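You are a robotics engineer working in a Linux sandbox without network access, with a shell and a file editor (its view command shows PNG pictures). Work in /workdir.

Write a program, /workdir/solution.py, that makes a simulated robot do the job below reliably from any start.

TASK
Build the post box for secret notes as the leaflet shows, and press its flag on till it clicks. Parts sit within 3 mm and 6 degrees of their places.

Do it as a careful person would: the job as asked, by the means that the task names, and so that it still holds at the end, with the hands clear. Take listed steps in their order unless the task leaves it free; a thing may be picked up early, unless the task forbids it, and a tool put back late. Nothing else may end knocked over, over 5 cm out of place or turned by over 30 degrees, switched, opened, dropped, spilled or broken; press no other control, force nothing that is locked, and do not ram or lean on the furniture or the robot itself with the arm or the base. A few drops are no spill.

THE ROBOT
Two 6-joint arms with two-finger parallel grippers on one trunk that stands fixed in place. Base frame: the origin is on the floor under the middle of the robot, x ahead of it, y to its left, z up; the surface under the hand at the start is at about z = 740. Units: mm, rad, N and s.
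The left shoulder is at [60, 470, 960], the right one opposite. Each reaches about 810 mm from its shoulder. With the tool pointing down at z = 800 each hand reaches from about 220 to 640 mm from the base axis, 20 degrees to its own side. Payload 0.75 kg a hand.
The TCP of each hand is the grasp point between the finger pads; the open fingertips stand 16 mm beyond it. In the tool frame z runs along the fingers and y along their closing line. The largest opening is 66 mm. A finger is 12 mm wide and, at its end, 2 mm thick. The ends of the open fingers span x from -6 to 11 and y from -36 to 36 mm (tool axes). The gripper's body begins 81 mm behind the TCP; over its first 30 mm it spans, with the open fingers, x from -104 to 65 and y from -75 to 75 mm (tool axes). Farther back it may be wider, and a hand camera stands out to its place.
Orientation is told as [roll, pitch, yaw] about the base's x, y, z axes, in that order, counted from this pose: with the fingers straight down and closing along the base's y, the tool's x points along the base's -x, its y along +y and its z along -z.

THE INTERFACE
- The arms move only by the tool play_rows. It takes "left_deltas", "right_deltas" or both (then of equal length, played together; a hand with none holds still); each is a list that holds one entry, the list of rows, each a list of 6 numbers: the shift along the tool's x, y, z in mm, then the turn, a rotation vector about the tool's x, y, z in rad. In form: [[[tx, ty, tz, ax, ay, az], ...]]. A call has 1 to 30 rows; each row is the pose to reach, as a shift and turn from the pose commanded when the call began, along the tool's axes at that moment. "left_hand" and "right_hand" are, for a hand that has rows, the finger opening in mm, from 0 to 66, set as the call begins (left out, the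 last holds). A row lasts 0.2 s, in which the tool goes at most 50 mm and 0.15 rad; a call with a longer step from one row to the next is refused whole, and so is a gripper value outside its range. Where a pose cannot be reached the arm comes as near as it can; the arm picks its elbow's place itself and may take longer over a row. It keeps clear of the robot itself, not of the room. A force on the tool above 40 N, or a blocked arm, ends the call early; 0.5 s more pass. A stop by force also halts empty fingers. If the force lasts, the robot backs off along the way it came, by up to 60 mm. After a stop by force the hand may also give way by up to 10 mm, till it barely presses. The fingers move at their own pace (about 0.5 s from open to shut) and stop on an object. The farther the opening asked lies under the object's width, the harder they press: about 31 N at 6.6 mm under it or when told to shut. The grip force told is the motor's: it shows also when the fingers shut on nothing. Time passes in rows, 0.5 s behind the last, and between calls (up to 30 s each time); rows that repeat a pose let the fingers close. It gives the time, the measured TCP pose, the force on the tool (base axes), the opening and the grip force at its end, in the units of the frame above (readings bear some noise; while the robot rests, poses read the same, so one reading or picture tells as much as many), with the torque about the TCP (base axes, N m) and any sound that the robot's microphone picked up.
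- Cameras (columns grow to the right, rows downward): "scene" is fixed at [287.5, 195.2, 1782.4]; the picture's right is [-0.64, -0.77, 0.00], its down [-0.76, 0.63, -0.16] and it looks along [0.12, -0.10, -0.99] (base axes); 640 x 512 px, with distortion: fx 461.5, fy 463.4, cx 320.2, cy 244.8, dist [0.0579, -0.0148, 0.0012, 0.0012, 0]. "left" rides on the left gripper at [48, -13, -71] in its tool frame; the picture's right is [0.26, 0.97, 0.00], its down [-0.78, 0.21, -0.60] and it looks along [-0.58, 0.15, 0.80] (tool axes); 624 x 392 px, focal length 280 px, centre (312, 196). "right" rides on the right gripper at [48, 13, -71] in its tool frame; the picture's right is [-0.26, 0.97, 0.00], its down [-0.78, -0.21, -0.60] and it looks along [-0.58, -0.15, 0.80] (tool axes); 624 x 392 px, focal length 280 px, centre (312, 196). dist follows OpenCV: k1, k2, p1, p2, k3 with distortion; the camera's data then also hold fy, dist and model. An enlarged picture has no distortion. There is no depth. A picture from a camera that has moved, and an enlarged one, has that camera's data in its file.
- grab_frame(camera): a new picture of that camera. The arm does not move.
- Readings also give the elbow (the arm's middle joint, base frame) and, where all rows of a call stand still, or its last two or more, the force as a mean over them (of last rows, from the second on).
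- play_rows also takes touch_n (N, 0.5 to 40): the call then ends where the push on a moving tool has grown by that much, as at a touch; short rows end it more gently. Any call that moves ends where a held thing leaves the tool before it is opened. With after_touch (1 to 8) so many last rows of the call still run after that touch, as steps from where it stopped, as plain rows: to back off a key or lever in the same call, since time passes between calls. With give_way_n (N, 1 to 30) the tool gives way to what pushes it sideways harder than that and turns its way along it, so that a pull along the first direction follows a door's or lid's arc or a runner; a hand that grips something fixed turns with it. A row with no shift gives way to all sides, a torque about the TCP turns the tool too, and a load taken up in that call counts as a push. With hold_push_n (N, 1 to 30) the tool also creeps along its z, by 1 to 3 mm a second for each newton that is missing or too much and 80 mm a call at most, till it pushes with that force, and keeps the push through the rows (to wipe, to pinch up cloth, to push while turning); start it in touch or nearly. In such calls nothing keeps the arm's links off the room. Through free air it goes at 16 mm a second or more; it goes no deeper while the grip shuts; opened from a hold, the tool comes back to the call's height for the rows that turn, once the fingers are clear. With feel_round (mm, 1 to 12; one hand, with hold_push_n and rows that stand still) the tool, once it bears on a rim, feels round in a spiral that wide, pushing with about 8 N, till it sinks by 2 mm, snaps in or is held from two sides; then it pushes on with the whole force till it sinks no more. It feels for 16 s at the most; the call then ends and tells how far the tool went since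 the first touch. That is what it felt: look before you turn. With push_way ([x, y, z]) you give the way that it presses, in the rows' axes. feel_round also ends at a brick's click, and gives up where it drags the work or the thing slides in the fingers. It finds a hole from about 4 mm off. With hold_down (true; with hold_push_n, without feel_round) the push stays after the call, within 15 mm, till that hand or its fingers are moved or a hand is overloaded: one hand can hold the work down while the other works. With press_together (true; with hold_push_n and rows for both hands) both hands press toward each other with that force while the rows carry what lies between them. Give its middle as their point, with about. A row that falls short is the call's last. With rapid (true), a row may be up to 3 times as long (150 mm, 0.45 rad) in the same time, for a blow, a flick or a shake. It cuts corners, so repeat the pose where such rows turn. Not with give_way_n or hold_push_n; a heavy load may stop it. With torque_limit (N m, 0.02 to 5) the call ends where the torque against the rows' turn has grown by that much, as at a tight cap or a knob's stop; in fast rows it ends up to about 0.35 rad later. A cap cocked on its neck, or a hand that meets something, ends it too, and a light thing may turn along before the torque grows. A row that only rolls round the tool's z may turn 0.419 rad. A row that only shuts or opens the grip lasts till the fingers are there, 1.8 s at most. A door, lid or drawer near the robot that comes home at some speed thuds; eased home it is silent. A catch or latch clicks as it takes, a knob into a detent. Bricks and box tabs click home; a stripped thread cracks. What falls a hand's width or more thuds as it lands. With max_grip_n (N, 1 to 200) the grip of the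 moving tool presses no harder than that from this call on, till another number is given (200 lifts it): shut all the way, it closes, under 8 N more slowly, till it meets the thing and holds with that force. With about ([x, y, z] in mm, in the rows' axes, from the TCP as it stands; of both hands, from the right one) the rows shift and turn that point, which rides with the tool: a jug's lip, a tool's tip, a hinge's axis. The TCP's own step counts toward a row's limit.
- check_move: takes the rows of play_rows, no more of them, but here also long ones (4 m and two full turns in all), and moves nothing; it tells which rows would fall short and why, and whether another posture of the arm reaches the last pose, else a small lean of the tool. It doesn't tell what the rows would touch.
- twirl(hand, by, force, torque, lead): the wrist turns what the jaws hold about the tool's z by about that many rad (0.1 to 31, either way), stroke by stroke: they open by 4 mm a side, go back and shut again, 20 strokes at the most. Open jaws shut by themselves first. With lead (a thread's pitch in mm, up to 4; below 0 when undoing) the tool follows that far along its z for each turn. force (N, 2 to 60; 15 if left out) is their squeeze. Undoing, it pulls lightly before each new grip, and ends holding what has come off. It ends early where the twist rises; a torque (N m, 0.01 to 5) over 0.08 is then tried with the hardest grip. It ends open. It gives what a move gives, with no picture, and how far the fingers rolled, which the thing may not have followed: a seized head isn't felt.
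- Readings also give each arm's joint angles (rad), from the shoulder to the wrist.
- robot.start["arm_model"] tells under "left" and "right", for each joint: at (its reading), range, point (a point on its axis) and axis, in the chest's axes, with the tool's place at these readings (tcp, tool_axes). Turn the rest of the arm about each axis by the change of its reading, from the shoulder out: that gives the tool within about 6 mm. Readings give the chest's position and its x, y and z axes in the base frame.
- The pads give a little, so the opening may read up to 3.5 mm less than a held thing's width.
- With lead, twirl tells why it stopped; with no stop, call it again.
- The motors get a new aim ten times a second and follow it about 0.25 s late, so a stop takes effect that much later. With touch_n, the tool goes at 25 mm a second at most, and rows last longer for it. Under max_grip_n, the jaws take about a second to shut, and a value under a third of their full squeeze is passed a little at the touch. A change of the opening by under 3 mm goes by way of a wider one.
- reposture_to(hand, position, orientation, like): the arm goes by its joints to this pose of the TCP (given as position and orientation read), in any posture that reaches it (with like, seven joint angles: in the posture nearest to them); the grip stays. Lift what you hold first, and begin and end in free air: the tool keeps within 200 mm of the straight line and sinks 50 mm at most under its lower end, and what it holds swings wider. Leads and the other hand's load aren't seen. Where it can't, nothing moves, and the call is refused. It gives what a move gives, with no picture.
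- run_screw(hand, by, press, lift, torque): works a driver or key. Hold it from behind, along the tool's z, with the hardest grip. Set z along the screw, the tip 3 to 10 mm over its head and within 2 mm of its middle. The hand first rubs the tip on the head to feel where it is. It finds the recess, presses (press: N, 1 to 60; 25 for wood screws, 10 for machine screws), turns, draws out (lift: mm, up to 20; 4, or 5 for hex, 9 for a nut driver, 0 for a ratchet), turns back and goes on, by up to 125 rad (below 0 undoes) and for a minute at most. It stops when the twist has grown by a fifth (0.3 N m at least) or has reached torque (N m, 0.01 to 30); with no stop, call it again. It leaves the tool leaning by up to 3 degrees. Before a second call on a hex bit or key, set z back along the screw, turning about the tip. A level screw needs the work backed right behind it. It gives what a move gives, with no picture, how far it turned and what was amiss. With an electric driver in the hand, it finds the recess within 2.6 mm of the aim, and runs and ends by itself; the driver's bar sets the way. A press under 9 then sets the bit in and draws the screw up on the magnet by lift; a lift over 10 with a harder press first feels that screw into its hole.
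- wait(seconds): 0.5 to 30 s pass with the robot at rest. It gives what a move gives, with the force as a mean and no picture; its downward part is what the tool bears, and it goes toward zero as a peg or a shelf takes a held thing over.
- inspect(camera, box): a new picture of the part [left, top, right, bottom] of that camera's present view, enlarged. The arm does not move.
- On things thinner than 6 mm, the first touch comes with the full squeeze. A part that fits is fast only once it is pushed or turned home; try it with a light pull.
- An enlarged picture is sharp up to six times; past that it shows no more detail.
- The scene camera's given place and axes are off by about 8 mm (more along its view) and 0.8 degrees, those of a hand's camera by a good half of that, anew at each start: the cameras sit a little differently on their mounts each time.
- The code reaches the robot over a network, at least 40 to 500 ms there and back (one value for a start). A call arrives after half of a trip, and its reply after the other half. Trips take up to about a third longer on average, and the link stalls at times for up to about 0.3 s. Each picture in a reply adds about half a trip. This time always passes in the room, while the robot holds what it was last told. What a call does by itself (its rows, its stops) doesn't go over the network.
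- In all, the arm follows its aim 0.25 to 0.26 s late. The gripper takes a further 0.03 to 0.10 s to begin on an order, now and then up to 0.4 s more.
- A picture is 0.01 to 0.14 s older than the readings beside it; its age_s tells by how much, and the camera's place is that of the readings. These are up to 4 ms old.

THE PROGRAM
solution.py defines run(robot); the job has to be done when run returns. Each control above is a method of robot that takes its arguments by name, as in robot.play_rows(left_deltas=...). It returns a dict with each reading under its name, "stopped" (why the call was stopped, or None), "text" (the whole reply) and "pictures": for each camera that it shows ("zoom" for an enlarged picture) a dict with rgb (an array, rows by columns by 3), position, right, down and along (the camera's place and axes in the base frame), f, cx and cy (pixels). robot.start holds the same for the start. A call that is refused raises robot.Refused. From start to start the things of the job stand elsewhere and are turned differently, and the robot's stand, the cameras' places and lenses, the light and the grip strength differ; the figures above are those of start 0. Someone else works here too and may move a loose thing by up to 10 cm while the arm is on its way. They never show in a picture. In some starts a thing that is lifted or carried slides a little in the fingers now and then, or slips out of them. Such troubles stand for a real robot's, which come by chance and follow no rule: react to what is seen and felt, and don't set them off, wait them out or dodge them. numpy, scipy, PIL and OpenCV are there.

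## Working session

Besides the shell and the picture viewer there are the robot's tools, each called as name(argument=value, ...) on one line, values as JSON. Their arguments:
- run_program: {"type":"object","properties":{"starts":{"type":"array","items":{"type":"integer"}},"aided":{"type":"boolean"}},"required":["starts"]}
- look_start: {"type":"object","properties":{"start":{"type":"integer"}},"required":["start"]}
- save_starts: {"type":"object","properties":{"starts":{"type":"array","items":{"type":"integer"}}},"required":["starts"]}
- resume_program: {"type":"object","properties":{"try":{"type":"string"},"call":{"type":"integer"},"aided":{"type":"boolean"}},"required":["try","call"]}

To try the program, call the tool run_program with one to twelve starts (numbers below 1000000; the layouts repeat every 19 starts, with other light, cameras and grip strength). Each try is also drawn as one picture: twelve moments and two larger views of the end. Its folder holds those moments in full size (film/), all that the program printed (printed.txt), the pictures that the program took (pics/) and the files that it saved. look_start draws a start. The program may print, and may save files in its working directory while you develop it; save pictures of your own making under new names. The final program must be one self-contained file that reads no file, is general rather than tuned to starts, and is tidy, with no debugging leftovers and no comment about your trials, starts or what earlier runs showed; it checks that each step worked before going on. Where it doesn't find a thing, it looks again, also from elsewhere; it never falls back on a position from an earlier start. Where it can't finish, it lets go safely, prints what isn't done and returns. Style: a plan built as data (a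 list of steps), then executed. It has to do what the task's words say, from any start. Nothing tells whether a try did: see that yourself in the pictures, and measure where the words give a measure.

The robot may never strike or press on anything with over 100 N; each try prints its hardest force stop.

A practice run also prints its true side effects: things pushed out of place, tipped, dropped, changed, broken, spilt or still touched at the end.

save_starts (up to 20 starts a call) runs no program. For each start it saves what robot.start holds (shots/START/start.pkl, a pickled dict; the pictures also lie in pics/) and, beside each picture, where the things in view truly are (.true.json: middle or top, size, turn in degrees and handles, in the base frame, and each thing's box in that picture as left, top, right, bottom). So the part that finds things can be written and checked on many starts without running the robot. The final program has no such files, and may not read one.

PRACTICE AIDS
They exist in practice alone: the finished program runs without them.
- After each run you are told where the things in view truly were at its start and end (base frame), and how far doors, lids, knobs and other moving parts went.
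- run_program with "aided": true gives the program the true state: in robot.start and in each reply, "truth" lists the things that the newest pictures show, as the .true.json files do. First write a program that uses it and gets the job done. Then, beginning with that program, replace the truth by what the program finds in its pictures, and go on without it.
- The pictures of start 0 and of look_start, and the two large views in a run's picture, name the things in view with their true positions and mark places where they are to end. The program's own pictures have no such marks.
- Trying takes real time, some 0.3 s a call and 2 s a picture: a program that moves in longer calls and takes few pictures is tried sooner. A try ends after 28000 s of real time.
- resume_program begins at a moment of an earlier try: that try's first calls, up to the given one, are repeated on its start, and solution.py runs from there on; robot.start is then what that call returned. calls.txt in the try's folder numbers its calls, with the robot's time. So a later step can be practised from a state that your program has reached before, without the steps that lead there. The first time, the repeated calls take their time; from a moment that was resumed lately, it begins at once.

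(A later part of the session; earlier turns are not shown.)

```bash
cd /workdir/dev/src; cat 70_survey.py
```

```text
# ---------------------------------------------------------------- finding things

AREA = np.stack(np.meshgrid(np.arange(200.0, 860, 4), np.arange(-420.0, 460, 4), indexing="ij"), -1)
AREA_CORNERS = grid((220, 780), (-380, 420), (TABLE,))
# How each thing looks from afar: its colour, half its width, its middle's height, and the turn that looks the same.
BLOBS = {"base": (WOOD, 60, 12, QUARTER), "rack": (WHITE, 55, 12, np.pi), "roof": (RED, 55, 12, QUARTER),
         "post": (WOOD, 10, 45, 2 * np.pi), "flag": (WHITE, 9, 9, 2 * np.pi)}
ENOUGH = {"base": 0.6, "rack": 0.5, "roof": 0.6, "post": 0.63, "flag": 0.58}  # share of its edges that must be seen
LOOSE = (20, 20, 15), (0.2, 0.2, 0.3)  # the spreads of a fallen part's pose
NOTCH = grid((6.5, 7.5, 8.5), (-1, 0, 1), (POST_HEIGHT,))
PENNANT = np.array([(x, y, z) for x in (-0.5, 0.5) for y, z in PENNANT_OUTLINE])


def from_above(view, mask, height):
    """A mask of a picture as a map of the table, taking all that it shows to be at this height."""
    pixels = view.project(np.dstack([AREA, np.full(AREA.shape[:2], TABLE + height)]))
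    return mask[view.index(pixels)] & view.inside(pixels, 0)


def covered_by(view, bodies, margin):
    """The part of a picture that the bodies take up, with a margin in mm."""
    mask = np.zeros(view.robot.shape, np.uint8)
    for body in bodies:
        hull = cv2.convexHull(np.round(view.project(apply(body.frame, body.shape.points))).astype(np.int32))
        cv2.fillPoly(mask, [hull], 1)
        cv2.polylines(mask, [hull], True, 1, int(2 * margin * view.scale(body.middle)) + 1)
    return mask > 0


def grooves_facing(view, post):
    """The frame of a post, turned about its axis to where its grooves are seen."""
    def notch(frame):
        spots = [view.project(apply(frame, NOTCH + (0, y, 0))) for y in (-5.5, 0, 5.5)]
        left, middle, right = np.log(view.sample(np.array(spots)).mean(1) + 20)
        return min(norm(middle - left), norm(middle - right), 0.6)

    frames = [post.frame @ way for way in FOUR_WAYS]
    notches = np.array([notch(frame) for frame in frames])
    scores = notches + np.roll(notches, -1)
    return frames[scores.argmax()] if scores.max() > scores[0] + 0.15 else post.frame


def pennant_facing(view, flag, most=180):
    """The frame of the flag, turned about its axis by up to most degrees till its pennant covers the most yellow."""
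    gains = view.yellowness - np.where(view.robot, 0.2, 0.35)

    def gain(frame):
        hull = cv2.convexHull(np.round(view.project(apply(frame, PENNANT)) * 16).astype(np.int32))
        return gains[cv2.fillConvexPoly(np.zeros(gains.shape, np.uint8), hull, 1, cv2.LINE_8, 4) > 0].sum()

    frames = [flag.frame @ pose(rotation=spin(angle)) for angle in np.radians(np.arange(-most, most))]
    scores = gaussian_filter1d([gain(frame) for frame in frames], 1.5) / view.scale(flag.middle) ** 2
    note("pennant", scores.max().round(1), scores[most].round(1), scores.argmax() - most)
    return frames[scores.argmax()] if scores.max() > 3 else flag.frame


def variants(part):
    """Poses that a fallen part might have instead: tipped up or down, and rolled about its axis."""
    across = unit(np.cross(part.frame[:3, 2] + (1e-6, 0, 0), UP))
    return [about(part.middle, across * tip) @ part.frame @ way for tip in (0, -0.2, 0.2, -0.45, 0.45)
            for way in FOUR_WAYS[:4 if part.kind == "post" else 1]]


class Lookout(Table):
    """Gets the arms about and finds the things with the cameras."""

    def __init__(self, robot):
        super().__init__([Arm(robot, name) for name in ("left", "right")])
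        self.arms[0].partner, self.arms[1].partner = self.arms[::-1]
        self.scene = Eye(robot, "scene")

    def travel(self, arm, goal, opening=None):
        floor = max(thing.corners[:, 2].max() for thing in self.things + [PLATFORM] if thing is not arm.load) + 22
        arm.follow(arm.route(goal, floor), opening=opening)

    def park(self, arm, azimuth=0.0):
        rest = pose(arm.shoulder + spin(azimuth) @ (240, 0, 40), spin(azimuth) @ DOWNWARD)
        if norm(arm.tool[:3, 3] - rest[:3, 3]) > 40:
            self.travel(arm, rest)

    def clear_the_view(self):
        """Parks the arms where they hide least of the table from the scene camera."""
        eye = self.scene.camera[:3, 3]

        def aside(arm, azimuth):
            hand = arm.shoulder + grid((0,), (0,), (40, 140, 240, 300)) + spin(azimuth)[:, 0] * 240
            shadow = eye + (hand - eye) * (TABLE - eye[2]) / np.minimum(hand[:, 2:] - eye[2], -20)
            return min((np.abs(shadow[:, :2] - (470, 20)) - (240, 340)).max(1).min(), 100)

        for arm in self.arms:
            self.park(arm, max((0.0, -1.4 * arm.side), key=lambda azimuth: aside(arm, azimuth)))

    def outlooks(self):
        """The cameras to search with, each brought to its place when its turn comes."""
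        self.clear_the_view()
        yield self.scene
        for across, elevation in ((0, 1.0), (170, 1.15), (-120, 0.85)):
            for arm in self.free_arms:
                target = np.array([450, across * arm.side, TABLE])
                toward = target - arm.shoulder
                self.park(arm.partner)
                self.travel(arm, arm.viewpoint(target, 400, math.atan2(toward[1], toward[0]), elevation), opening=OPEN)
                yield arm

    def locate(self, view, root, guesses, reach, others, spreads):
        """Fits a thing, with all that sits in it, to a view. The guessed frames are first slid by up to reach mm."""
        group, best = self.group(root), None

        def slid(frame, reach):
            self.put(root, frame)
            shift, merit = slide(view, [Contour(view, body, others) for body in group], reach * view.scale(root.middle))
            return merit, shifted(frame, view.at_height(view.project(root.middle) + shift, root.middle[2]) - root.middle)

        def fitted(reaches):
            prior = Prior(root, *spreads, pivot=pose(root.shape.middle, root.frame[:3, :3].T))
            return Fit([view], group, [prior, *seat_priors(group[1:])], others, reaches)

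        for _, frame in sorted((slid(guess, reach) for guess in guesses), key=lambda entry: -entry[0])[:5]:
            self.put(root, slid(frame, 8)[1])
            fit = fitted((12, 8, 6, 4, 3, 2))
            if root.kind in ("post", "flag") and tilt_of(root.frame) < 0.3:
                root.frame = (grooves_facing if root.kind == "post" else pennant_facing)(view, root)
                fit = fitted((8, 5, 3, 2))
            if best is None or fit.evidence > best[0]:
                best = fit.evidence, fit, [body.frame for body in group]
            if best[0] > 0.78:
                break
        for body, frame in zip(group, best[2]):
            body.frame = frame
        return best[1]

    def sight(self, eye, root, guesses, reach, others):
        """Takes a close picture of a thing near the guessed frames and stands it on the table where it is seen.
        Tells how well it is seen."""
        self.put(root, guesses[0])
        view = eye.picture(np.vstack([body.corners for body in self.group(root)]), reach + 10)
        fit = self.locate(view, root, guesses, reach, others, ((20, 20, 10), (0.02, 0.02, 0.3)))
        note(fit, "sight", eye.name, root.kind, root.position, np.degrees(yaw_of(root.frame)).round(1))
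        self.put(root, upright(*view.at_height(view.project(root.position), TABLE)[:2], yaw_of(root.frame)))
        crowded = any(norm(root.position - other.position) < 0.9 * (BLOBS[root.kind][1] + BLOBS[other.kind][1])
                      for other in others if other.kind in BLOBS and not other.holder)
        return 0.0 if crowded else fit.evidence

    def blobs(self, view, root, known):
        """The spots of the table where a picture shows the colours of a thing, apart from the known things."""
        colour, half, height, _ = BLOBS[root.kind]
        colours = [colour] + [part.shape.colour for part in self.group(root)[1:]]
        mask = view.masks[colours].any(0) & ~covered_by(view, known, 4)
        height = 45 if len(colours) > 1 else height
        filled = np.mean([from_above(view, mask, height * share) for share in (0.25, 0.6, 1, 1.4, 1.75)], 0) ** 2
        score = gaussian_filter(filled, half / 7) - 1.3 * gaussian_filter(filled, half / 2.5)
        for _ in range(5):
            spot = AREA[np.unravel_index(score.argmax(), score.shape)]
            if score.max() > 0.02:
                yield spot
            score[norm(AREA - spot, axis=2) < max(1.3 * half, 25)] = 0

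    def seek(self, eye, view, root, known):
        """Searches a view of the table for a thing; tells whether it was found. A part that isn't plainly seen
        to stand is also sought as fallen, first round its last known place."""
        if root.kind not in BLOBS:
            return False
        (_, half, _, period), was = BLOBS[root.kind], root.frame
        yaws = np.arange(-period / 2, period / 2, 1.0 if root.kind == "flag" else min(3.5 / half, 0.2)) + yaw_of(was)
        spots, best = list(self.blobs(view, root, known)), (ENOUGH[root.kind], was)
        for spot in spots:
            support = self.sight(eye, root, [upright(*spot, yaw) for yaw in yaws], 20 + half / 2, known)
            best = max(best, (support, root.frame), key=lambda entry: entry[0])
            if support > ENOUGH[root.kind] + 0.1:
                break
        if root.kind in LYING and was[0, 3] > 0:
            for spot, reach in [(was[:2, 3], 130)] + [(spot, 50) for spot in spots]:
                if best[0] < ENOUGH[root.kind] + 0.1:
                    support = self.sight_fallen(eye, root, spot, reach, known)
                    best = max(best, (support, root.frame), key=lambda entry: entry[0])
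        self.put(root, best[1])
        return best[1] is not was

    def sight_fallen(self, eye, part, spot, reach, others):
        """Looks round a spot for a part that lies, or stands on something; tells how well it is seen."""
        guesses = [upright(*spot, yaw, TABLE + BASE_TOP) @ rest
                   for yaw in np.arange(32) * np.pi / 16 for rest in [np.eye(4), *LYING[part.kind]]]
        view = eye.picture(grid(spot[:1], spot[1:], (TABLE, TABLE + 60)), reach + 40)
        self.locate(view, part, guesses, reach, others, LOOSE)
        fit = self.locate(eye.picture(part.corners, 25), part, variants(part), 12, others, LOOSE)
        note(fit, "fallen", eye.name, part.kind, part.middle, part.frame[:3, 2])
        return 0.0 if part.overlaps(others) else fit.evidence

    def look_at(self, arm, part, others, earlier=()):
        """Brings a hand's camera to where it has a good view of a part, unlike the earlier views."""
        points = apply(part.frame, part.shape.sparse)

        def drawbacks(frame):
            eye = (frame @ arm.mount)[:3, 3]
            alike = sum(unit(eye - part.middle) @ unit(view.camera.position - part.middle) for view in earlier)
            hidden = np.any([other.hides(points, eye, 0) for other in others], 0).mean()
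            return 3 * hidden + 2 * alike + norm(eye - part.middle) / 400 - unit(eye - part.middle)[2] + self.whim() / 2

        self.park(arm.partner)
        self.travel(arm, min(self.viewpoints(arm, part.middle), key=drawbacks), OPEN)

    def study(self, part, others):
        """Measures a fallen part from two sides; tells whether it is there."""
        arm, views, best = min(self.free_arms, key=lambda arm: norm(part.middle - arm.shoulder)), [], (0.0, part.frame)
        for _ in range(2):
            self.look_at(arm, part, others, views)
            views.append(arm.picture(part.corners, 35))
        others, second = [*others, arm.body()], views[1].camera.frame
        for first in views:
            views[1].camera.frame, part.frame = second, best[1]
            self.locate(first, part, variants(part), 25, others, LOOSE)
            priors = [Prior(part, 15, 0.3, pivot=pose(part.shape.middle)), Prior(views[1].camera, 1.5, 0.004)]
            fit = Fit(views, [part], priors, others, (12, 8, 6, 4, 3, 2), [[part]], 15)
            note(fit, "study", part.kind, part.middle, part.frame[:3, 2])
            merit = min(fit.evidence, *(fit.support(view=view) + 0.05 for view in views))
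            best = max(best, (merit, part.frame), key=lambda entry: entry[0])
        part.frame = best[1]
        return best[0] > 0.55 and not part.overlaps(others)

    def name_walls(self, eye, rack):
        """Finds which wall stands in which slot of the rack; tells whether all four are there."""
        self.put(rack, upright(*rack.position[:2], wrap(yaw_of(rack.frame), np.pi)))
        walls, kinds = self.group(rack)[1:], []
        view = eye.picture(np.vstack([body.corners for body in (rack, *walls)]), 15)
        for wall in walls:
            points = apply(wall.frame, grid((0,), np.arange(-28, 29, 4), (55, 62, 68, 72, 74)))
            spots = view.index(view.project(points))
            kinds.append(max(WALLS, key=lambda kind: view.masks[SHAPES[kind].colour][spots].mean()))
        note("walls", kinds)
        if sorted(kinds) != sorted([*WALLS, "blue wall"]):
            return False
        for wall, kind in zip(walls, kinds):
            wall.kind, wall.shape = kind, SHAPES[kind]
        return True

    def map_clutter(self, view):
        """Notes what else lies on the table. What lies far off is taken to lean back from its front edge."""
        bare = view.masks[GREEN] | covered_by(view, self.things, 8)
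        taken = cv2.morphologyEx(from_above(view, ~bare, 0).astype(np.uint8), cv2.MORPH_OPEN, np.ones((4, 4))) > 0
        self.clutter = AREA[::3, ::3][taken[::3, ::3]]
        self.edge = AREA[np.argmax(taken.mean(1) < 0.5), 0, 0]
        deep = cv2.morphologyEx(taken.astype(np.uint8), cv2.MORPH_OPEN, np.ones((15, 10))) > 0
        boxes = []
        for strip in range(0, AREA.shape[1], 12):
            spots = AREA[100:, strip:strip + 12][deep[100:, strip:strip + 12]]
            if len(spots):
                (x, low), high = spots.min(0), spots[:, 1].max()
                boxes += [((x + back, low, TABLE), (x + 200, high, TABLE + top))
                          for back, top in ((0, 50), (25, 110), (60, 280))]
        self.fixtures = [PLATFORM] + ([Body("stand", np.eye(4), block_shape(boxes))] if boxes else [])
        note("clutter", view, taken, self)
        note("edge", self.edge)

    def survey(self):
        """Makes sure where all things on the table are: first from the scene camera, then from the hands."""
        missing = self.standing

        def known():
            return [thing for thing in self.things if (thing.holder or thing) not in missing]

        for eye in self.outlooks():
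            for root in [root for root in missing if root.seen and not root.fallen]:
                was = root.frame
                others = [thing for thing in self.besides(*self.group(root), *self.fixtures) if (thing.holder or thing).seen]
                if self.sight(eye, root, [was], 14, others) > ENOUGH[root.kind]:
                    missing.remove(root)
                else:
                    self.put(root, was)
            view, fallen = eye.picture(AREA_CORNERS, 20) if missing or eye is self.scene else None, {}
            for root in list(missing):
                was = root.frame
                unnamed = any(part.kind == "wall" for part in self.group(root))
                if self.seek(eye, view, root, known()) and (not unnamed or self.name_walls(eye, root)):
                    root.seen = True
                    missing.remove(root)
                    fallen.update({root: was} if root.fallen else {})
            if eye is self.scene:
                self.map_clutter(view)
            for part, was in fallen.items():
                if not self.study(part, [thing for thing in known() if thing is not part]):
                    part.frame = was
                    missing.append(part)
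                elif part.kind == "post":
                    part.frame = min(part.frame, part.frame @ END_FOR_END, key=lambda foot: norm((foot - was)[:2, 3]))
                    note("foot", was[:3, 3], part.position, apply(part.frame, UP * 90))
            if not missing:
                return
        raise Trouble("can't find the " + " and the ".join(root.kind for root in missing))

    def find_parts(self):
        self.things = [Body(kind, upright(0, 0, 0)) for kind in ("base", "rack", "roof", *["post"] * 4, "flag")]
        self.base, rack = self.things[:2]
        for seat in RACK_SEATS:
            self.things.append(Body("wall", rack.frame @ seat))
            self.things[-1].holder, self.things[-1].seat = rack, seat
        self.survey()

    def viewpoints(self, arm, target):
        """The frames from which an arm's camera can look at a point."""
        toward = target - arm.shoulder
        frames = [arm.viewpoint(target, distance, math.atan2(toward[1], toward[0]) + swing, elevation)
                  for distance, swing, elevation in grid((220, 260, 300, 350), np.linspace(-1.5, 1.5, 11),
                                                         np.linspace(0.55, 1.15, 5))]
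        frames = [frame for frame in frames if arm.reaches(frame, 12) and arm.lowest(frame) > TABLE + 125
                  and clearance(frame, OPEN, self.fixtures) > 40]
        if not frames:
            raise Trouble("no place to look from")
        return frames

    def postures(self, arm):
        """Seven very different postures from which an arm's camera sees the base."""
        frames = self.viewpoints(arm, self.base.middle)
        joints = np.array([arm.inverse(frame) for frame in frames]) * (1, 1, 1, 1, 1, 0.5)
        chosen = [norm(joints - joints.mean(0), axis=1).argmin()]
        while len(chosen) < 7:
            chosen.append(norm(joints[:, None] - joints[chosen], axis=2).min(1).argmax())
        return [frames[i] for i in chosen[:1] + sorted(chosen[1:], key=lambda i: joints[i, 5])]

    def tune_arms(self):
        """Calibrates the arms and their cameras on the base, and brings the scene camera in line with them."""
        found, sightings, misfits = self.base.frame, [], []
        self.clear_the_view()
        in_scene = self.sight(self.scene, self.base, [found], 30, self.besides(self.base, *self.fixtures)) > 0.4
        first = self.base.frame = self.base.frame if in_scene else found
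        start = {body: body.frame for body in self.things}
        for arm in self.arms:
            self.park(arm.partner)
            for frame in self.postures(arm):
                self.travel(arm, frame)
                view = arm.picture(self.base.corners, 45 if sum(s.arm is arm for s in sightings) < 2 else 15)
                prior = Prior(view.camera, 20, 0.08)
                aim_camera(view, [self.base], self.things, 55, np.arange(-2, 3) * 0.04, (-0.06, 0, 0.06))
                fit = Fit([view], [self.base], [prior], self.things, (10, 7, 5, 4, 3, 2, 2))
                if fit.support() > 0.5:
                    sightings.append(Sighting(arm, self.base, fit, view))
                    misfits = calibrate(self.arms, sightings)
                    for body, was in start.items():
                        body.frame = self.base.frame @ inv(first) @ was
                else:
                    note(fit, "cal")
        note("misfits", misfits, self.base.position, np.degrees(yaw_of(self.base.frame)))
        tuned = self.base.frame
        if in_scene:
            self.scene.mount = tuned @ inv(first) @ self.scene.mount
        self.survey()
        if norm(difference(self.base.frame, tuned) * (1, 1, 1, 0, 0, 100)) > 4:
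            raise Trouble("the base has been moved")
        if any(sum(s.arm is arm and misfit < 4 for s, misfit in zip(sightings, misfits)) < 5 for arm in self.arms):
            raise Trouble("the hands' cameras don't agree on the base")
```

```bash
cd /workdir/dev/src; cat 80_job.py
```

```text
# ---------------------------------------------------------------- the job

# How a part may slip between the pads: shifts along the tool's axes and a swing about the closing line.
SLIPS = grid(np.arange(-5, 6) * 1.5, (-1, 0, 1), np.arange(-4, 9) * 1.5, np.arange(-12, 13) * 0.03)
SLIP_FRAMES = np.array([pose(slip[:3], pitch(slip[3])) for slip in SLIPS])
SWAY = {"roof": (0.03, 0.08, 0.05), "flag": (0.008, 0.08, 0.02)}  # round things may also turn in the fingers


def slipped_frames(views, arm, others):
    """The few frames that the held part most likely has, going by the pictures."""
    frames = arm.tool @ inv(arm.grasp.frame) @ arm.grasp.pinch @ SLIP_FRAMES @ inv(arm.grasp.pinch)
    merits = sum(edge_merits(view, arm.load, others, frames) for view in views)
    merits -= 0.03 * norm(SLIPS / (6, 2, 8, 0.2), axis=1)
    for _ in range(4):
        yield frames[merits.argmax()]
        merits[norm((SLIPS - SLIPS[merits.argmax()]) / (2.5, 2.5, 2.5, 0.06), axis=1) < 1.3] = -np.inf


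class Job(Lookout):
    """The steps that build the box."""

    # picking up and putting down

    def spot(self, arm, part):
        """Looks at a part from the hand, if need be again from farther back, and corrects its pose.
        Tells whether it is there."""
        root, was = part.holder or part, (part.holder or part).frame
        spreads = (10, 10, 1), (0.004, 0.004, 0.05 if part.kind == "flag" else 0.15)
        guesses = [nudged(was, np.array([x, y, 0, 0, 0, yaw]))
                   for x, y, yaw in grid((0, -12, 12), (0, -12, 12), (0, -0.05, 0.05))]
        for back in (0, 70):
            if back:
                arm.move(arm.raised(drawn_back(arm.tool, back), TABLE))
            view = arm.picture(np.vstack([body.corners for body in self.group(part)]), 25)
            fit = self.locate(view, root, guesses, 10, [*self.things, arm.body()], spreads)
            note(fit, "spot", round(fit.support([part]), 2), part.position, np.degrees(wrap(yaw_of(root.frame) - yaw_of(was))).round(1))
            if min(fit.support(), fit.support([part])) > 0.5:
                return True
            self.put(root, was)
        return False

    def seize(self, arm, part, grasp):
        """Closes the fingers on a part."""
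        self.park(arm.partner)
        self.travel(arm, drawn_back(part.frame @ grasp.frame, STANDOFF), opening=OPEN)
        if not self.spot(arm, part):
            raise Trouble(f"the {part.kind} is not where it was")
        tool = part.frame @ grasp.frame
        if norm(rotvec(tool[:3, :3].T @ arm.tool[:3, :3])) > 0.3 or not arm.reaches(tool, -4):
            raise Trouble(f"the {part.kind} doesn't stand as it seemed to")
        arm.grasp = grasp
        if part.kind == "base" and grasp.pinch[2, 3] < BASE_TOP:
            arm.move(shifted(tool, UP * 30), 10, opening=grasp.opening)
            arm.settle(shifted(tool, UP * 30), 2.0)
            arm.plumb(-6, 1.0)
            for height in (20, 16, 13, 10, 5, 0):
                if arm.tool[2, 3] > tool[2, 3] + height:
                    arm.sink(shifted(tool, UP * height), (0, 0, 16))
        else:
            arm.move(drawn_back(tool, 50), opening=grasp.opening)
            arm.settle(drawn_back(tool, 42), 1.5)
            arm.move(tool, 4)
            arm.settle(tool, (1.0, 1.0, 1.3), tries=4 * (norm(arm.tool[:3, 3] - tool[:3, 3]) < 7))
        note(arm, "down", tool)
        if norm(arm.tool[:3, 3] - tool[:3, 3]) > 5.5:
            raise Trouble(f"the fingers met something at the {part.kind}")
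        arm.fingers(0)
        note(arm, "closed", tool)
        if abs(arm.width - grasp.width + 1) > min(3.5, grasp.width / 2):
            raise Trouble(f"the fingers missed the {part.kind}")
        slip = difference(inv(arm.tool) @ part.frame @ grasp.pinch, inv(grasp.frame) @ grasp.pinch)
        arm.grip = nudged(inv(grasp.frame) @ grasp.pinch, slip * (1, 0, 1, 0, 1, 0)) @ inv(grasp.pinch)
        arm.opening = grasp.width

    def pick(self, arm, part, grasp):
        self.seize(arm, part, grasp)
        arm.load, arm.clicked, part.holder = part, False, None
        arm.move(shifted(arm.tool, UP * 25), 6)

    def let_go(self, arm):
        """Opens the fingers and draws them back."""
        arm.load = None
        arm.fingers(arm.grasp.opening)
        arm.move(drawn_back(arm.tool, 55), 6)
        arm.grasp = None

    def put_down(self, arm, path=()):
        """Puts the held part on a free spot, off the base's path."""
        part, grasp = arm.load, arm.grasp.at(inv(arm.grip))
        frame = self.resting_place(arm, part, grasp, path)
        if frame is None:
            hanging = pose(rotation=DOWNWARD) @ arm.grip
            rest = shifted(hanging, -UP * apply(hanging, part.shape.points)[:, 2].min())
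            frame = self.spare_place(arm, part, grasp, (), rest)
        if frame is None:
            raise Trouble(f"no room to put the {part.kind} down")

        def offset():
            return part.middle - apply(frame, part.shape.middle)

        self.park(arm.partner)
        self.travel(arm, shifted(frame, UP * 28) @ inv(arm.grip))
        arm.settle(shifted(frame, UP * 23) @ inv(arm.grip), 3.0)
        arm.plumb(12 - offset()[2], 1.5)
        idle = arm.force[2]
        for _ in range(12):
            if offset()[2] < -6 or arm.force[2] > idle + (2.5 if offset()[2] < 3 else 6):
                break
            arm.plumb(-2.5, 0.5)
            note(arm, "put", None, offset())
        part.frame = shifted(frame, offset() * (1, 1, 0))
        self.let_go(arm)
        self.look_at(arm, part, self.besides(part))
        if not self.spot(arm, part):
            raise Trouble(f"the {part.kind} doesn't stand where it was put")
        part.frame = shifted(part.frame, UP * (frame[2, 3] - part.position[2]))

    def stand_up(self):
        """Stands fallen parts up again, as far as they can be reached."""
        for part in self.standing * 2:
            way = self.righting(part) if part.kind in LYING and part.fallen else None
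            if way:
                note("righting", way[0].name, part.kind, way[2].pinch[:3, 3], np.degrees(np.arccos(-way[2].frame[2, 2])).round())
                self.pick(*way)
                self.put_down(way[0])

    def move_aside(self, parts, path=()):
        """Moves one of the parts to where it is out of the way and easily taken; tells whether it could."""
        way = self.clearing(parts, path)
        if way:
            self.pick(*way)
            self.put_down(way[0], path)
        return bool(way)

    def slide_base(self, arm, grasp, path):
        """Draws the base along a path, the gripped spot lifted a little."""
        note("slide", arm.name, place_of(path[0]), place_of(path[-1]), grasp.pinch[:3, 3], round(grasp.cost, 2))
        self.seize(arm, self.base, grasp)
        grip = inv(upright(*place_of(self.base.frame))) @ arm.tool
        tools = [arm.tool] + [shifted(frame @ grip, UP * 3) for frame in (upright(*place_of(self.base.frame)), *path[3:])]
        arm.follow([step for start, end in itertools.pairwise(tools) for step in line(start, end, 3)])
        arm.settle(path[-1] @ grip, 3.0)
        note(arm, "slid", path[-1] @ grip)
        self.put(self.base, upright(*place_of(arm.tool @ inv(grip))))
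        self.let_go(arm)
        arm.fingers(OPEN)
        if not self.spot(arm, self.base):
            raise Trouble("the base did not come along")

    def make_room(self, kind):
        """Clears the flag away and slides the base as needed; gives the choice for the next part of this kind."""
        self.lay_down(kind)
        if kind not in ("roof", "flag") and len(self.free_arms) == 2:
            self.move_aside([flag for flag in self.loose("flag") if self.in_the_way(flag)])
        stuck, choice = [], self.choose(kind, self.ways(kind))
        for _ in range(10 * (kind != "flag")):
            path, blockers = self.slide_path(kind, choice[0] <= HANDY, stuck)
            handle = self.best_handle(path) if path and not blockers else None
            if handle:
                self.slide_base(*handle)
            elif blockers and not self.move_aside(blockers, path):
                stuck += blockers
            choice = self.choose(kind, self.ways(kind))
            if not handle and not blockers:
                break
        if choice[0] > 2 and kind not in WALLS:
            holders = [arm for arm in self.arms if arm.load]
            if holders:
                self.put_down(holders[0])
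            else:
                self.move_aside(self.loose(kind))
            choice = self.choose(kind, self.ways(kind))
        if choice[0] == np.inf:
            raise Trouble(f"no way to bring the {kind} to its seat")
        return choice

    # putting in

    def target(self, kind, seat):
        """Where a seat is, going by the parts that it enters."""
        holders = [thing for thing in self.box[1:] if thing.kind == ("roof" if kind == "flag" else "post")]
        if kind == "post":
            return self.base.frame @ seat
        if kind in WALLS:
            holders = sorted(holders, key=lambda post: norm(post.seat[:3, 3] - seat[:3, 3]))[:2]
        top = (0, 0, KNOB_TOP if kind == "flag" else POST_HEIGHT)
        ideal = np.array([apply(self.base.frame @ holder.seat, top) for holder in holders])
        actual = np.array([apply(holder.frame, top) for holder in holders])
        arms = ideal - ideal.mean(0)
        twist = np.cross(arms, actual - ideal)[:, 2].sum() / max((arms ** 2).sum(), 1)
        return nudged(self.base.frame @ seat, np.r_[(actual - ideal).mean(0), 0, 0, twist])

    def watch(self, arm, seat):
        """Brings the other hand's camera to where it sees the held part enter its seat."""
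        watcher, kind = arm.partner, arm.load.kind
        target = self.base.frame @ seat
        mouth = apply(target, np.c_[rectangle(*np.add(FOOT[kind], 5)), np.full(4, DEPTH[kind] + 1)])
        hands = [arm.body(), arm.body(target @ inv(arm.grip))]
        middle = mouth.mean(0) + UP * (0 if kind in ("roof", "flag") else 20)
        toward = middle - watcher.shoulder
        radial, own = math.atan2(toward[1], toward[0]), yaw_of(arm.tool @ pose(rotation=DOWNWARD))
        ranked = []
        for azimuth, elevation, distance in grid(radial + np.linspace(-1.5, 1.5, 17), (0.3, 0.45, 0.6, 0.75, 0.9),
                                                 (230, 270, 320)):
            frame = watcher.viewpoint(middle, distance, azimuth, elevation)
            if watcher.reaches(frame, 5):
                eye, hidden = (frame @ watcher.mount)[:3, 3], np.zeros(len(mouth), bool)
                for body in self.besides(arm.load) + hands[:1]:
                    hidden |= body.hides(mouth, eye, -0.5)
                if kind in WALLS:
                    angle = abs(abs(wrap(azimuth - yaw_of(target) + QUARTER, np.pi)) - 0.4)
                else:
                    angle = 0.4 * abs(math.cos(azimuth - own))
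                ranked.append((3 * hidden.mean() + distance / 300 + angle + 0.1 * abs(azimuth - radial)
                               + 2 * abs(elevation - {"roof": 0.3, "flag": 0.45}.get(kind, 0.7)), frame))
        for _, frame in sorted(ranked, key=lambda entry: entry[0] + self.whim()):
            if clearance(frame, OPEN, self.besides() + hands) > 25:
                self.travel(watcher, frame, opening=OPEN)
                watcher.seen_mount = watcher.mount
                return
        raise Trouble("no place to watch from")

    def resting(self, shift):
        """The prior of the base: it lies on the table, about where it was."""
        return Prior(self.base, (shift, shift, 1.5), (0.008, 0.008, 0.03), frame=upright(*place_of(self.base.frame)))

    def gauge(self, arm, search=5.0):
        """Measures the held part, which may have slipped in the fingers, and the box together, from both hands."""
        part, watcher, box = arm.load, arm.partner, self.box
        points = np.vstack([body.corners for body in (part, *box)])
        views = [arm.picture(points, 5 + search), watcher.picture(points, 5 + search)]
        camera, others = views[1].camera, [*self.things, arm.body(), watcher.body()]
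        camera.frame = watcher.tool @ watcher.seen_mount
        before = Poses(camera, part, *box)
        priors = [self.resting(3 + search), Prior(camera, 4, 0.008), *seat_priors(box[1:])]
        for reach in (search, 18, 30):
            before.restore()
            fit = Fit(views, box, priors, others, (7, 4), [box], reach)
            if fit.support() > 0.6:
                break
        aligned = Prior(camera, fit.uncertainty(camera)[:3].max(), 0.001)

        def held():
            if part.kind == "flag":
                part.frame = pennant_facing(views[0], part, 30)
            return Prior(part, (2, 1, 2), SWAY.get(part.kind, (0.012, 0.08, 0.012)), pivot=arm.grasp.pinch)

        def merit(fit):
            return min(fit.support([part]), fit.support([part], views[1]) + 0.1)

        def tried(frame, bonus=0.0):
            camera.frame, part.frame = aligned.frame, frame
            return merit(Fit(views, [part], [held(), aligned], others, (8, 5, 3, 2))) + bonus, Poses(camera, part)

        guesses = list(slipped_frames(views, arm, others))
        results = [tried(part.frame, 0.03), *map(tried, guesses)]
        max(results, key=lambda result: result[0])[1].restore()
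        for body in box:
            body.frame = camera.frame @ inv(aligned.frame) @ body.frame
        fit = Fit(views, [part, *box], [*priors, held()], others, (5, 3, 2))
        note(fit, "gauge", part, box, [round(r[0], 2) for r in results], reach, aligned.spread[0].round(1))
        if min(merit(fit), fit.support(box)) <= 0.35:
            before.restore()
            raise Trouble(f"can't make out the {part.kind} at the box")
        watcher.seen_mount, arm.grip = inv(watcher.tool) @ camera.frame, inv(arm.tool) @ part.frame

    def offset(self, part, seat):
        """How far a part is from its seat, in the seat's axes."""
        return difference(inv(self.target(part.kind, seat)) @ part.frame, np.eye(4))

    def over(self, arm, seat, height):
        """The tool frame that holds the part this high over its seat."""
        return self.target(arm.load.kind, seat) @ pose((0, 0, height)) @ inv(arm.grip)

    def height(self, part, seat):
        """How far the highest corner of a part's foot is above its seat."""
        foot = np.c_[rectangle(*FOOT[part.kind]), np.zeros(4)]
        return apply(inv(self.target(part.kind, seat)) @ part.frame, foot)[:, 2].max()

    def descend(self, arm, seat, height, step=0.35):
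        arm.sink(self.over(arm, seat, height), arm.grip[:3, 3], step)
        note(arm, "sink", self.offset(arm.load, seat))

    def enter(self, arm, seat):
        """Lines the held part up on a slow way down and tries it lightly in its seat; tells whether it went in."""
        part, depth = arm.load, DEPTH[arm.load.kind]
        if not arm.trim.any() or np.abs(arm.trim).max() > 0.02 or tilt_of(part.frame) > 0.03:
            arm.move(self.over(arm, seat, depth + HOVER), 6)
            arm.settle(self.over(arm, seat, depth + HOVER), 2.0, arm.grip[:3, 3])
        arm.plumb(-6, 1.0)
        for height in (12, 9):
            self.descend(arm, seat, depth + height)
        self.gauge(arm)
        note(arm, "ready", self.offset(part, seat))
        for height in (6, 3.5, 1.5, -1.5, -4.5):
            if self.offset(part, seat)[2] > depth + height:
                self.descend(arm, seat, depth + height)
        self.gauge(arm)
        note(arm, "tried", self.offset(part, seat), self.height(part, seat).round(1))
        return arm.clicked or (self.height(part, seat) < depth - 2 and norm(self.offset(part, seat)[:2]) < 4)

    def press_home(self, arm, seat):
        """Lowers a part that has entered, with more force only where it resists; tells whether it got home.
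        The flag is home when it clicks."""
        part, clicks = arm.load, arm.load.kind == "flag"
        for push in (5, 9, 15, 22, 28)[:4 + clicks]:
            for _ in range(15):
                height = self.offset(part, seat)[2]
                if arm.clicked if clicks else height < -2.5 or (height < 1.5 and arm.force[2] > 3.5) \
                        or (height < 3 and arm.force[2] > 9 and part.kind != "roof"):
                    return True
                if arm.force[2] > push:
                    break
                if height > 10:
                    self.descend(arm, seat, max(height - 20, 6), 1.2)
                else:
                    self.descend(arm, seat, height - 3.5, 0.5)
            self.gauge(arm)
            note(arm, "pressed", self.offset(part, seat), self.height(part, seat).round(1))
            if norm(self.offset(part, seat)[:2]) > 4 or tilt_of(part.frame) > 0.08:
                break
        return False

    def insert(self, arm, seat):
        part, top = arm.load, DEPTH[arm.load.kind] + HOVER
        self.park(arm.partner)
        self.travel(arm, self.over(arm, seat, top))
        self.watch(arm, seat)
        self.gauge(arm, 12)
        for _ in range(15):
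            if not all(arm.reaches(self.over(arm, seat, height), -4) for height in (0, top - HOVER / 2)):
                raise Trouble(f"the {part.kind} has turned in the fingers")
            if self.enter(arm, seat) and self.press_home(arm, seat):
                return
            arm.plumb(top - self.offset(part, seat)[2], 2)
        raise Trouble(f"the {part.kind} won't go in")

    def examine(self, arm, part):
        """Looks the box over from both hands and makes sure that a part sits in its seat."""
        box, watcher = self.box, arm.partner
        points = np.vstack([body.corners for body in box])
        views = [arm.picture(points, 12), watcher.picture(points, 12)]
        views[1].camera.frame = watcher.tool @ watcher.seen_mount
        others = [*self.things, arm.body(), watcher.body()]
        rest = [body for body in box if body is not part]
        priors = [self.resting(10), Prior(views[1].camera, 4, 0.008), *seat_priors(rest[1:])]
        seated = Fit(views, box, priors + seat_priors([part]), others, (7, 5, 3, 2), [box], 10).support([part])
        frames = {body: body.frame for body in box}
        priors.append(Prior(part, 4, 0.06, self.base, part.seat))
        fit = Fit(views, box, priors, others, (9, 7, 5, 3, 2), [rest, [part]], 8)
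        middle = pose(part.shape.middle)
        error = difference(inv(self.base.frame @ part.seat @ middle) @ part.frame @ middle, np.eye(4))
        note(fit, "examine", round(seated, 2), round(fit.support([part]), 2), error[:3], np.degrees(error[3:]))
        near = (np.abs(error) < (2.5, 2.5, 2.0, 0.03, 0.03, 0.08)).all() and fit.support([part]) > 0.45
        part.home = arm.clicked or near or seated > max(fit.support([part]) - 0.03, 0.6)
        if not part.home:
            part.seat = inv(self.base.frame) @ part.frame
            raise Trouble(f"the {part.kind} doesn't sit right")
        for body, frame in frames.items():
            body.frame = frame

    def build_in(self, kind, count):
        """Sees to it that so many parts of a kind are in the box."""
        while sum(part.kind == kind and part.home for part in self.box) < count:
            cost, arm, part, grasp, seat = self.make_room(kind)
            note("build", arm.name, kind, round(float(cost), 2), part.position, seat[:3, 3], grasp.pinch[:3, 3], np.degrees(np.arccos(-grasp.frame[2, 2])).round())
            if not arm.load:
                self.pick(arm, part, grasp)
            self.insert(arm, seat)
            part.holder, part.seat, part.frame = self.base, seat, self.target(kind, seat)
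            self.let_go(arm)
            self.examine(arm, part)

    # when things go wrong

    def back_off(self):
        """Takes the hands out of the work; a held part comes along."""
        for arm in self.arms:
            if arm.load:
                arm.move(shifted(arm.tool, UP * max(TABLE + 125 - arm.load.position[2], 5)), 4)
            elif arm.grasp:
                self.let_go(arm)

    def recover(self):
        self.back_off()
        self.survey()
        self.stand_up()

    def hands_clear(self):
        self.back_off()
        for arm in self.arms:
            self.park(arm)

    def lay_down(self, kept=None):
        """Puts down what the hands hold, but for a part of the kept kind."""
        for arm in self.arms:
            if arm.load and arm.load.kind != kept:
                self.put_down(arm)
```

```bash
cd /workdir/dev/src; cat 90_run.py; cat ../dbg.py ../dv.py ../drop.py ../drop_posts.py; cat ../lg.sh ../sm.py ../off.py
```

```text
# ---------------------------------------------------------------- the plan

PLAN = [
    ("find the parts", Job.find_parts, ()),
    ("calibrate the arms on the base", Job.tune_arms, ()),
    ("stand the first post in the base", Job.build_in, ("post", 1)),
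    ("stand the second post in the base", Job.build_in, ("post", 2)),
    ("stand the third post in the base", Job.build_in, ("post", 3)),
    ("stand the fourth post in the base", Job.build_in, ("post", 4)),
    ("slide the yellow wall in at the back", Job.build_in, ("yellow wall", 1)),
    ("slide the first blue wall in at a side", Job.build_in, ("blue wall", 1)),
    ("slide the second blue wall in at the other side", Job.build_in, ("blue wall", 2)),
    ("slide the slotted wall in at the front", Job.build_in, ("red wall", 1)),
    ("put the roof on", Job.build_in, ("roof", 1)),
    ("press the flag on till it clicks", Job.build_in, ("flag", 1)),
    ("take the hands away", Job.hands_clear, ()),
]
GIVING_UP = [Job.back_off, Job.lay_down, Job.hands_clear]
ATTEMPTS = 8


def carry_out(job, troubles, title, action, arguments):
    """Does a step; after trouble it looks at the table anew and tries again. Tells whether the step got done."""
    for job.setbacks in range(ATTEMPTS):
        try:
            if job.setbacks:
                job.recover()
            action(job, *arguments)
            return True
        except troubles as trouble:
            print(f"{title}: {trouble}")
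    return False


def run(robot):
    job, troubles = Job(robot), (Trouble, robot.Refused)
    for number, step in enumerate(PLAN):
        if not carry_out(job, troubles, *step):
            for action in GIVING_UP:
                with contextlib.suppress(*troubles):
                    action(job)
            print("Not done:", "; ".join(title for title, _, _ in PLAN[number:]))
            return
    print("The post box is built.")
import json,pickle,os,sys
np.set_printoptions(precision=2,suppress=True,linewidth=220)
def cam_of(p): return Body('camera',pose(p['position'],Rotation.from_matrix(np.array([p['right'],p['down'],p['along']]).T).as_matrix()))
def loadpic(f):
    p=json.load(open(f[:-4]+'.json')); p['rgb']=cv2.imread(f)[:,:,::-1]; return p
def overlay(view,matches,label=''):
    im=np.ascontiguousarray(view.rgb[:,:,::-1].astype(np.uint8))
    for m in matches:
        if m.view is not view: continue
        c=Contour(view,m.body,[x.body for x in matches])
        for p in c.pixels:
            if view.inside(p): cv2.circle(im,tuple(int(x) for x in np.round(p*8)),6,(255,0,255),-1,cv2.LINE_AA,3)
        if len(m.points):
            for p,o in zip(view.project(apply(m.body.frame,m.points)),m.offsets):
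                if abs(o)<.7+.15*m.scale: cv2.circle(im,tuple(int(x) for x in np.round(p*8)),7,(255,255,0),-1,cv2.LINE_AA,3)
    cv2.putText(im,label,(4,im.shape[0]-6),0,.45,(0,255,255),1)
    return im
def hcat(ims):
    h=max(i.shape[0] for i in ims); return np.hstack([np.pad(i,((0,h-i.shape[0]),(0,0),(0,0))) for i in ims])
def vcat(ims):
    w=max(i.shape[1] for i in ims); return np.vstack([np.pad(i,((0,0),(0,w-i.shape[1]),(0,0))) for i in ims])
def tile(ims,n): return vcat([hcat(ims[i:i+n]) for i in range(0,len(ims),n)])
# development harness
import time,types,traceback
def deg(t): return np.r_[t[:3],np.degrees(t[3:])]
class Log:
    def __init__(s,robot):
        s.rb=robot; s.start=robot.start; s.Refused=robot.Refused; s.last=robot.start; s.n=0; s.clock=0
    def __getattr__(s,k):
        def f(**kw):
            r=getattr(s.rb,k)(**kw); s.last=r; s.n+=1; s.clock=r.get('clock',s.clock)
            if r.get('stopped'): print('   call',s.n,k,'STOPPED',r['stopped'][:200])
            for l in r['text'].split('\n'):
                if 'sound' in l or 'heard' in l or 'short' in l or 'reach' in l or 'thud' in l: print('   call',s.n,k,l[:200])
            return r
        return f
NIM=[0]; RB=[None]
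def note(*w):
    rb=RB[0]; head='%4d %5.0f'%(rb.n,rb.clock)
    if isinstance(w[0],Fit):
        fit=w[0]; views=list(dict.fromkeys(m.view for m in fit.matches)); NIM[0]+=1
        cv2.imwrite('v%03d.jpg'%NIM[0],hcat([overlay(v,fit.matches,'%d %s %.2f'%(NIM[0],w[1],fit.support(view=v))) for v in views]),[1,92])
        if w[1]=='gauge': print(head,'v%03d'%NIM[0],'gauge part',[round(fit.support([w[2]],v),2) for v in views],'box',[round(fit.support(w[3],v),2) for v in views],w[4:],'base',w[3][0].position,np.degrees(yaw_of(w[3][0].frame)).round(2))
        else: print(head,'v%03d'%NIM[0],w[1],'%.2f'%fit.support(),*w[2:])
    elif isinstance(w[0],Arm):
        a=w[0]; x=w[2] if len(w)>2 else None
        print(head,a.name[0],w[1],a.tool[:3,3] if x is None else deg(difference(a.tool,x) if x.ndim==2 else x),'F',a.force,'w',a.width,'trim',(a.trim[3:]*1000).round(0),*w[3:])
    elif w[0]=='clutter':
        view,taken,J=w[1:]; NIM[0]+=1; im=np.ascontiguousarray(view.rgb[:,:,::-1].astype(np.uint8))
        for p in view.project(np.c_[J.clutter,np.full(len(J.clutter),TABLE)]): cv2.circle(im,(int(p[0]),int(p[1])),1,(255,0,255),-1)
        for b in J.things:
            for p in view.project(apply(b.frame,b.shape.sparse)): cv2.circle(im,(int(p[0]),int(p[1])),0,(255,255,0),-1)
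        cv2.imwrite('v%03d.jpg'%NIM[0],im); print(head,'v%03d'%NIM[0],'clutter',len(J.clutter))
    else: print(head,*w)
sys.modules.setdefault('solmod',types.ModuleType('solmod'))
for _n,_c in list(globals().items()):
    if isinstance(_c,type) and _c.__module__==__name__: _c.__module__='solmod'; setattr(sys.modules['solmod'],_n,_c)
class Pk(pickle.Pickler):
    def persistent_id(s,o):
        if isinstance(o,Log): return ('robot',)
        if isinstance(o,Shape):
            for k,v in SHAPES.items():
                if v is o: return ('shape',k)
        if isinstance(o,np.ndarray) and o.ndim==3 and o.dtype==np.uint8: return ('rgb',o.shape)
def dumping(name):
    f=getattr(Job,name)
    def g(J,*a,**k):
        os.makedirs('st',exist_ok=True)
        with open('st/%04d_%s.pkl'%(RB[0].n,name),'wb') as o: Pk(o).dump((J,a,k,NIM[0]))
        return f(J,*a,**k)
    setattr(Job,name,g)
for _n in ('gauge','spot','examine','survey','make_room','study','stand_up'): dumping(_n)
_run=run
def run(robot):
    sys.stdout=open('log.txt','w',buffering=1); RB[0]=Log(robot); t=time.time()
    try: _run(RB[0])
    except Exception: traceback.print_exc(file=sys.stdout)
    print('real time',round(time.time()-t),'cpu',round(time.process_time()))
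# development harness: lets go of parts in the air on purpose, to exercise the recovery
DROP_KINDS=('post','flag','roof'); STOP_AFTER=None
_play=Arm.play; _pick=Job.pick; SCHED={}; DROPPED=set(); RNG=[None]
def pick(J,arm,part,grasp):
    if RNG[0] is None: RNG[0]=np.random.default_rng(int(abs(J.arms[0].robot.start['pictures']['scene']['position'][0])*100))
    SCHED.pop(arm,None); _pick(J,arm,part,grasp)
    if part.kind in DROP_KINDS and id(part) not in DROPPED: DROPPED.add(id(part)); SCHED[arm]=RNG[0].uniform(0.02,1.15)
def play(arm,commands,opening=None):
    if arm.load and arm in SCHED:
        n=max(int(SCHED.pop(arm)*len(commands)),1); _play(arm,commands[:n],opening)
        print('DROP',arm.load.kind,arm.load.position,n,len(commands))
        rest=commands[n:]+[commands[-1]]*6
        _play(arm,rest[:2],int(arm.width+7)); _play(arm,[rest[2]]*5,0); _play(arm,[rest[2]]*5,0)
        raise Trouble('harness: it did not drop')
    _play(arm,commands,opening)
Arm.play=play; Job.pick=pick
del PLAN[6:-1]
#!/bin/bash
# usage: lg.sh run [grep -v pattern]
cut -c1-190 /workdir/runs/$1/log.txt | sed 's/  */ /g; s/\[ /[/g; s/ trim \[.*\]//' | grep -vE "${2:-^$}"
import sys,re,glob
for d in sys.argv[1:]:
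  for d in sorted(glob.glob('/workdir/runs/'+d+'*')):
    out=[]; 
    try: L=open(d+'/log.txt').read().split('\n')
    except Exception as e: print(d,e); continue
    for l in L:
        l=re.sub(' +',' ',l).replace('[ ','[')
        m=re.match(r' ?\d+ \d+ build (\w)\w+ (\w+)( wall)? ([\d.]+)',l)
        if m: out.append('\n  %s:%s(%s)'%(m[1],m[2],m[4]))
        elif ' tried ' in l: out.append('t')
        elif ' pressed ' in l: out.append('p')
        elif ' slid ' in l: out.append('SLID')
        elif ' put ' in l and out[-1:]!=['PUT']: out.append('PUT')
        elif 'gauge' in l:
            m=re.search(r'part \[(.*?)\] box \[(.*?)\] \((.*?)\)',l)
            if m and m[3] not in('0, 5.0','0, 12'): out.append('g(%s|%s|%s)'%(m[1],m[2],m[3]))
        elif re.match('[a-zA-Z]',l) or 'NOT SEATED' in l or 'STOPPED' in l or 'heard' in l or 'Trouble' in l or 'Error' in l or 'trouble' in l or 'Refused' in l: out.append('<'+l.strip()[:110]+'>')
    print(d.split('/')[-1],' '.join(out).replace('\n ',' |'))
# offline replay: load(run, 'NNNN_gauge') -> J, args, kwargs
import sys,os,glob,pickle
sys.path.insert(0,'/workdir/dev')
src=open('/workdir/dev/sol.py').read()+open('/workdir/dev/dbg.py').read()+open('/workdir/dev/dv.py').read().replace("for _n in ('gauge'","for _n in () and ('gauge'")
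exec(compile(src,'sol','exec'))
class Fake:
    def __init__(s,d,n):
        s.d,s.n,s.clock=d,n,0; s.Refused=KeyError
        calls=[int(l.split()[0]) for l in open(d+'/calls.txt') if l.split()[-1:]==['inspect']]
        pics=sorted(glob.glob(d+'/pics/*_zoom.png'),key=lambda f:int(os.path.basename(f).split('_')[0]))
        assert len(calls)==len(pics),(len(calls),len(pics))
        s.todo=[(c,p) for c,p in zip(calls,pics) if c>n]
    def inspect(s,camera,box):
        s.n,p=s.todo.pop(0)
        return {'pictures':{'zoom':loadpic(p)}}
def load(run,name):
    d=glob.glob('/workdir/runs/'+run)[0]; f=glob.glob(d+'/st/'+name+'*')[0]; rb=RB[0]=Fake(d,int(os.path.basename(f)[:4]))
    class U(pickle.Unpickler):
        def persistent_load(s,p): return rb if p[0]=='robot' else SHAPES[p[1]] if p[0]=='shape' else np.zeros(p[1],np.uint8)
    J,a,k,NIM[0]=U(open(f,'rb')).load(); os.makedirs('/tmp/off',exist_ok=True); os.chdir('/tmp/off')
    return J,a,k
```

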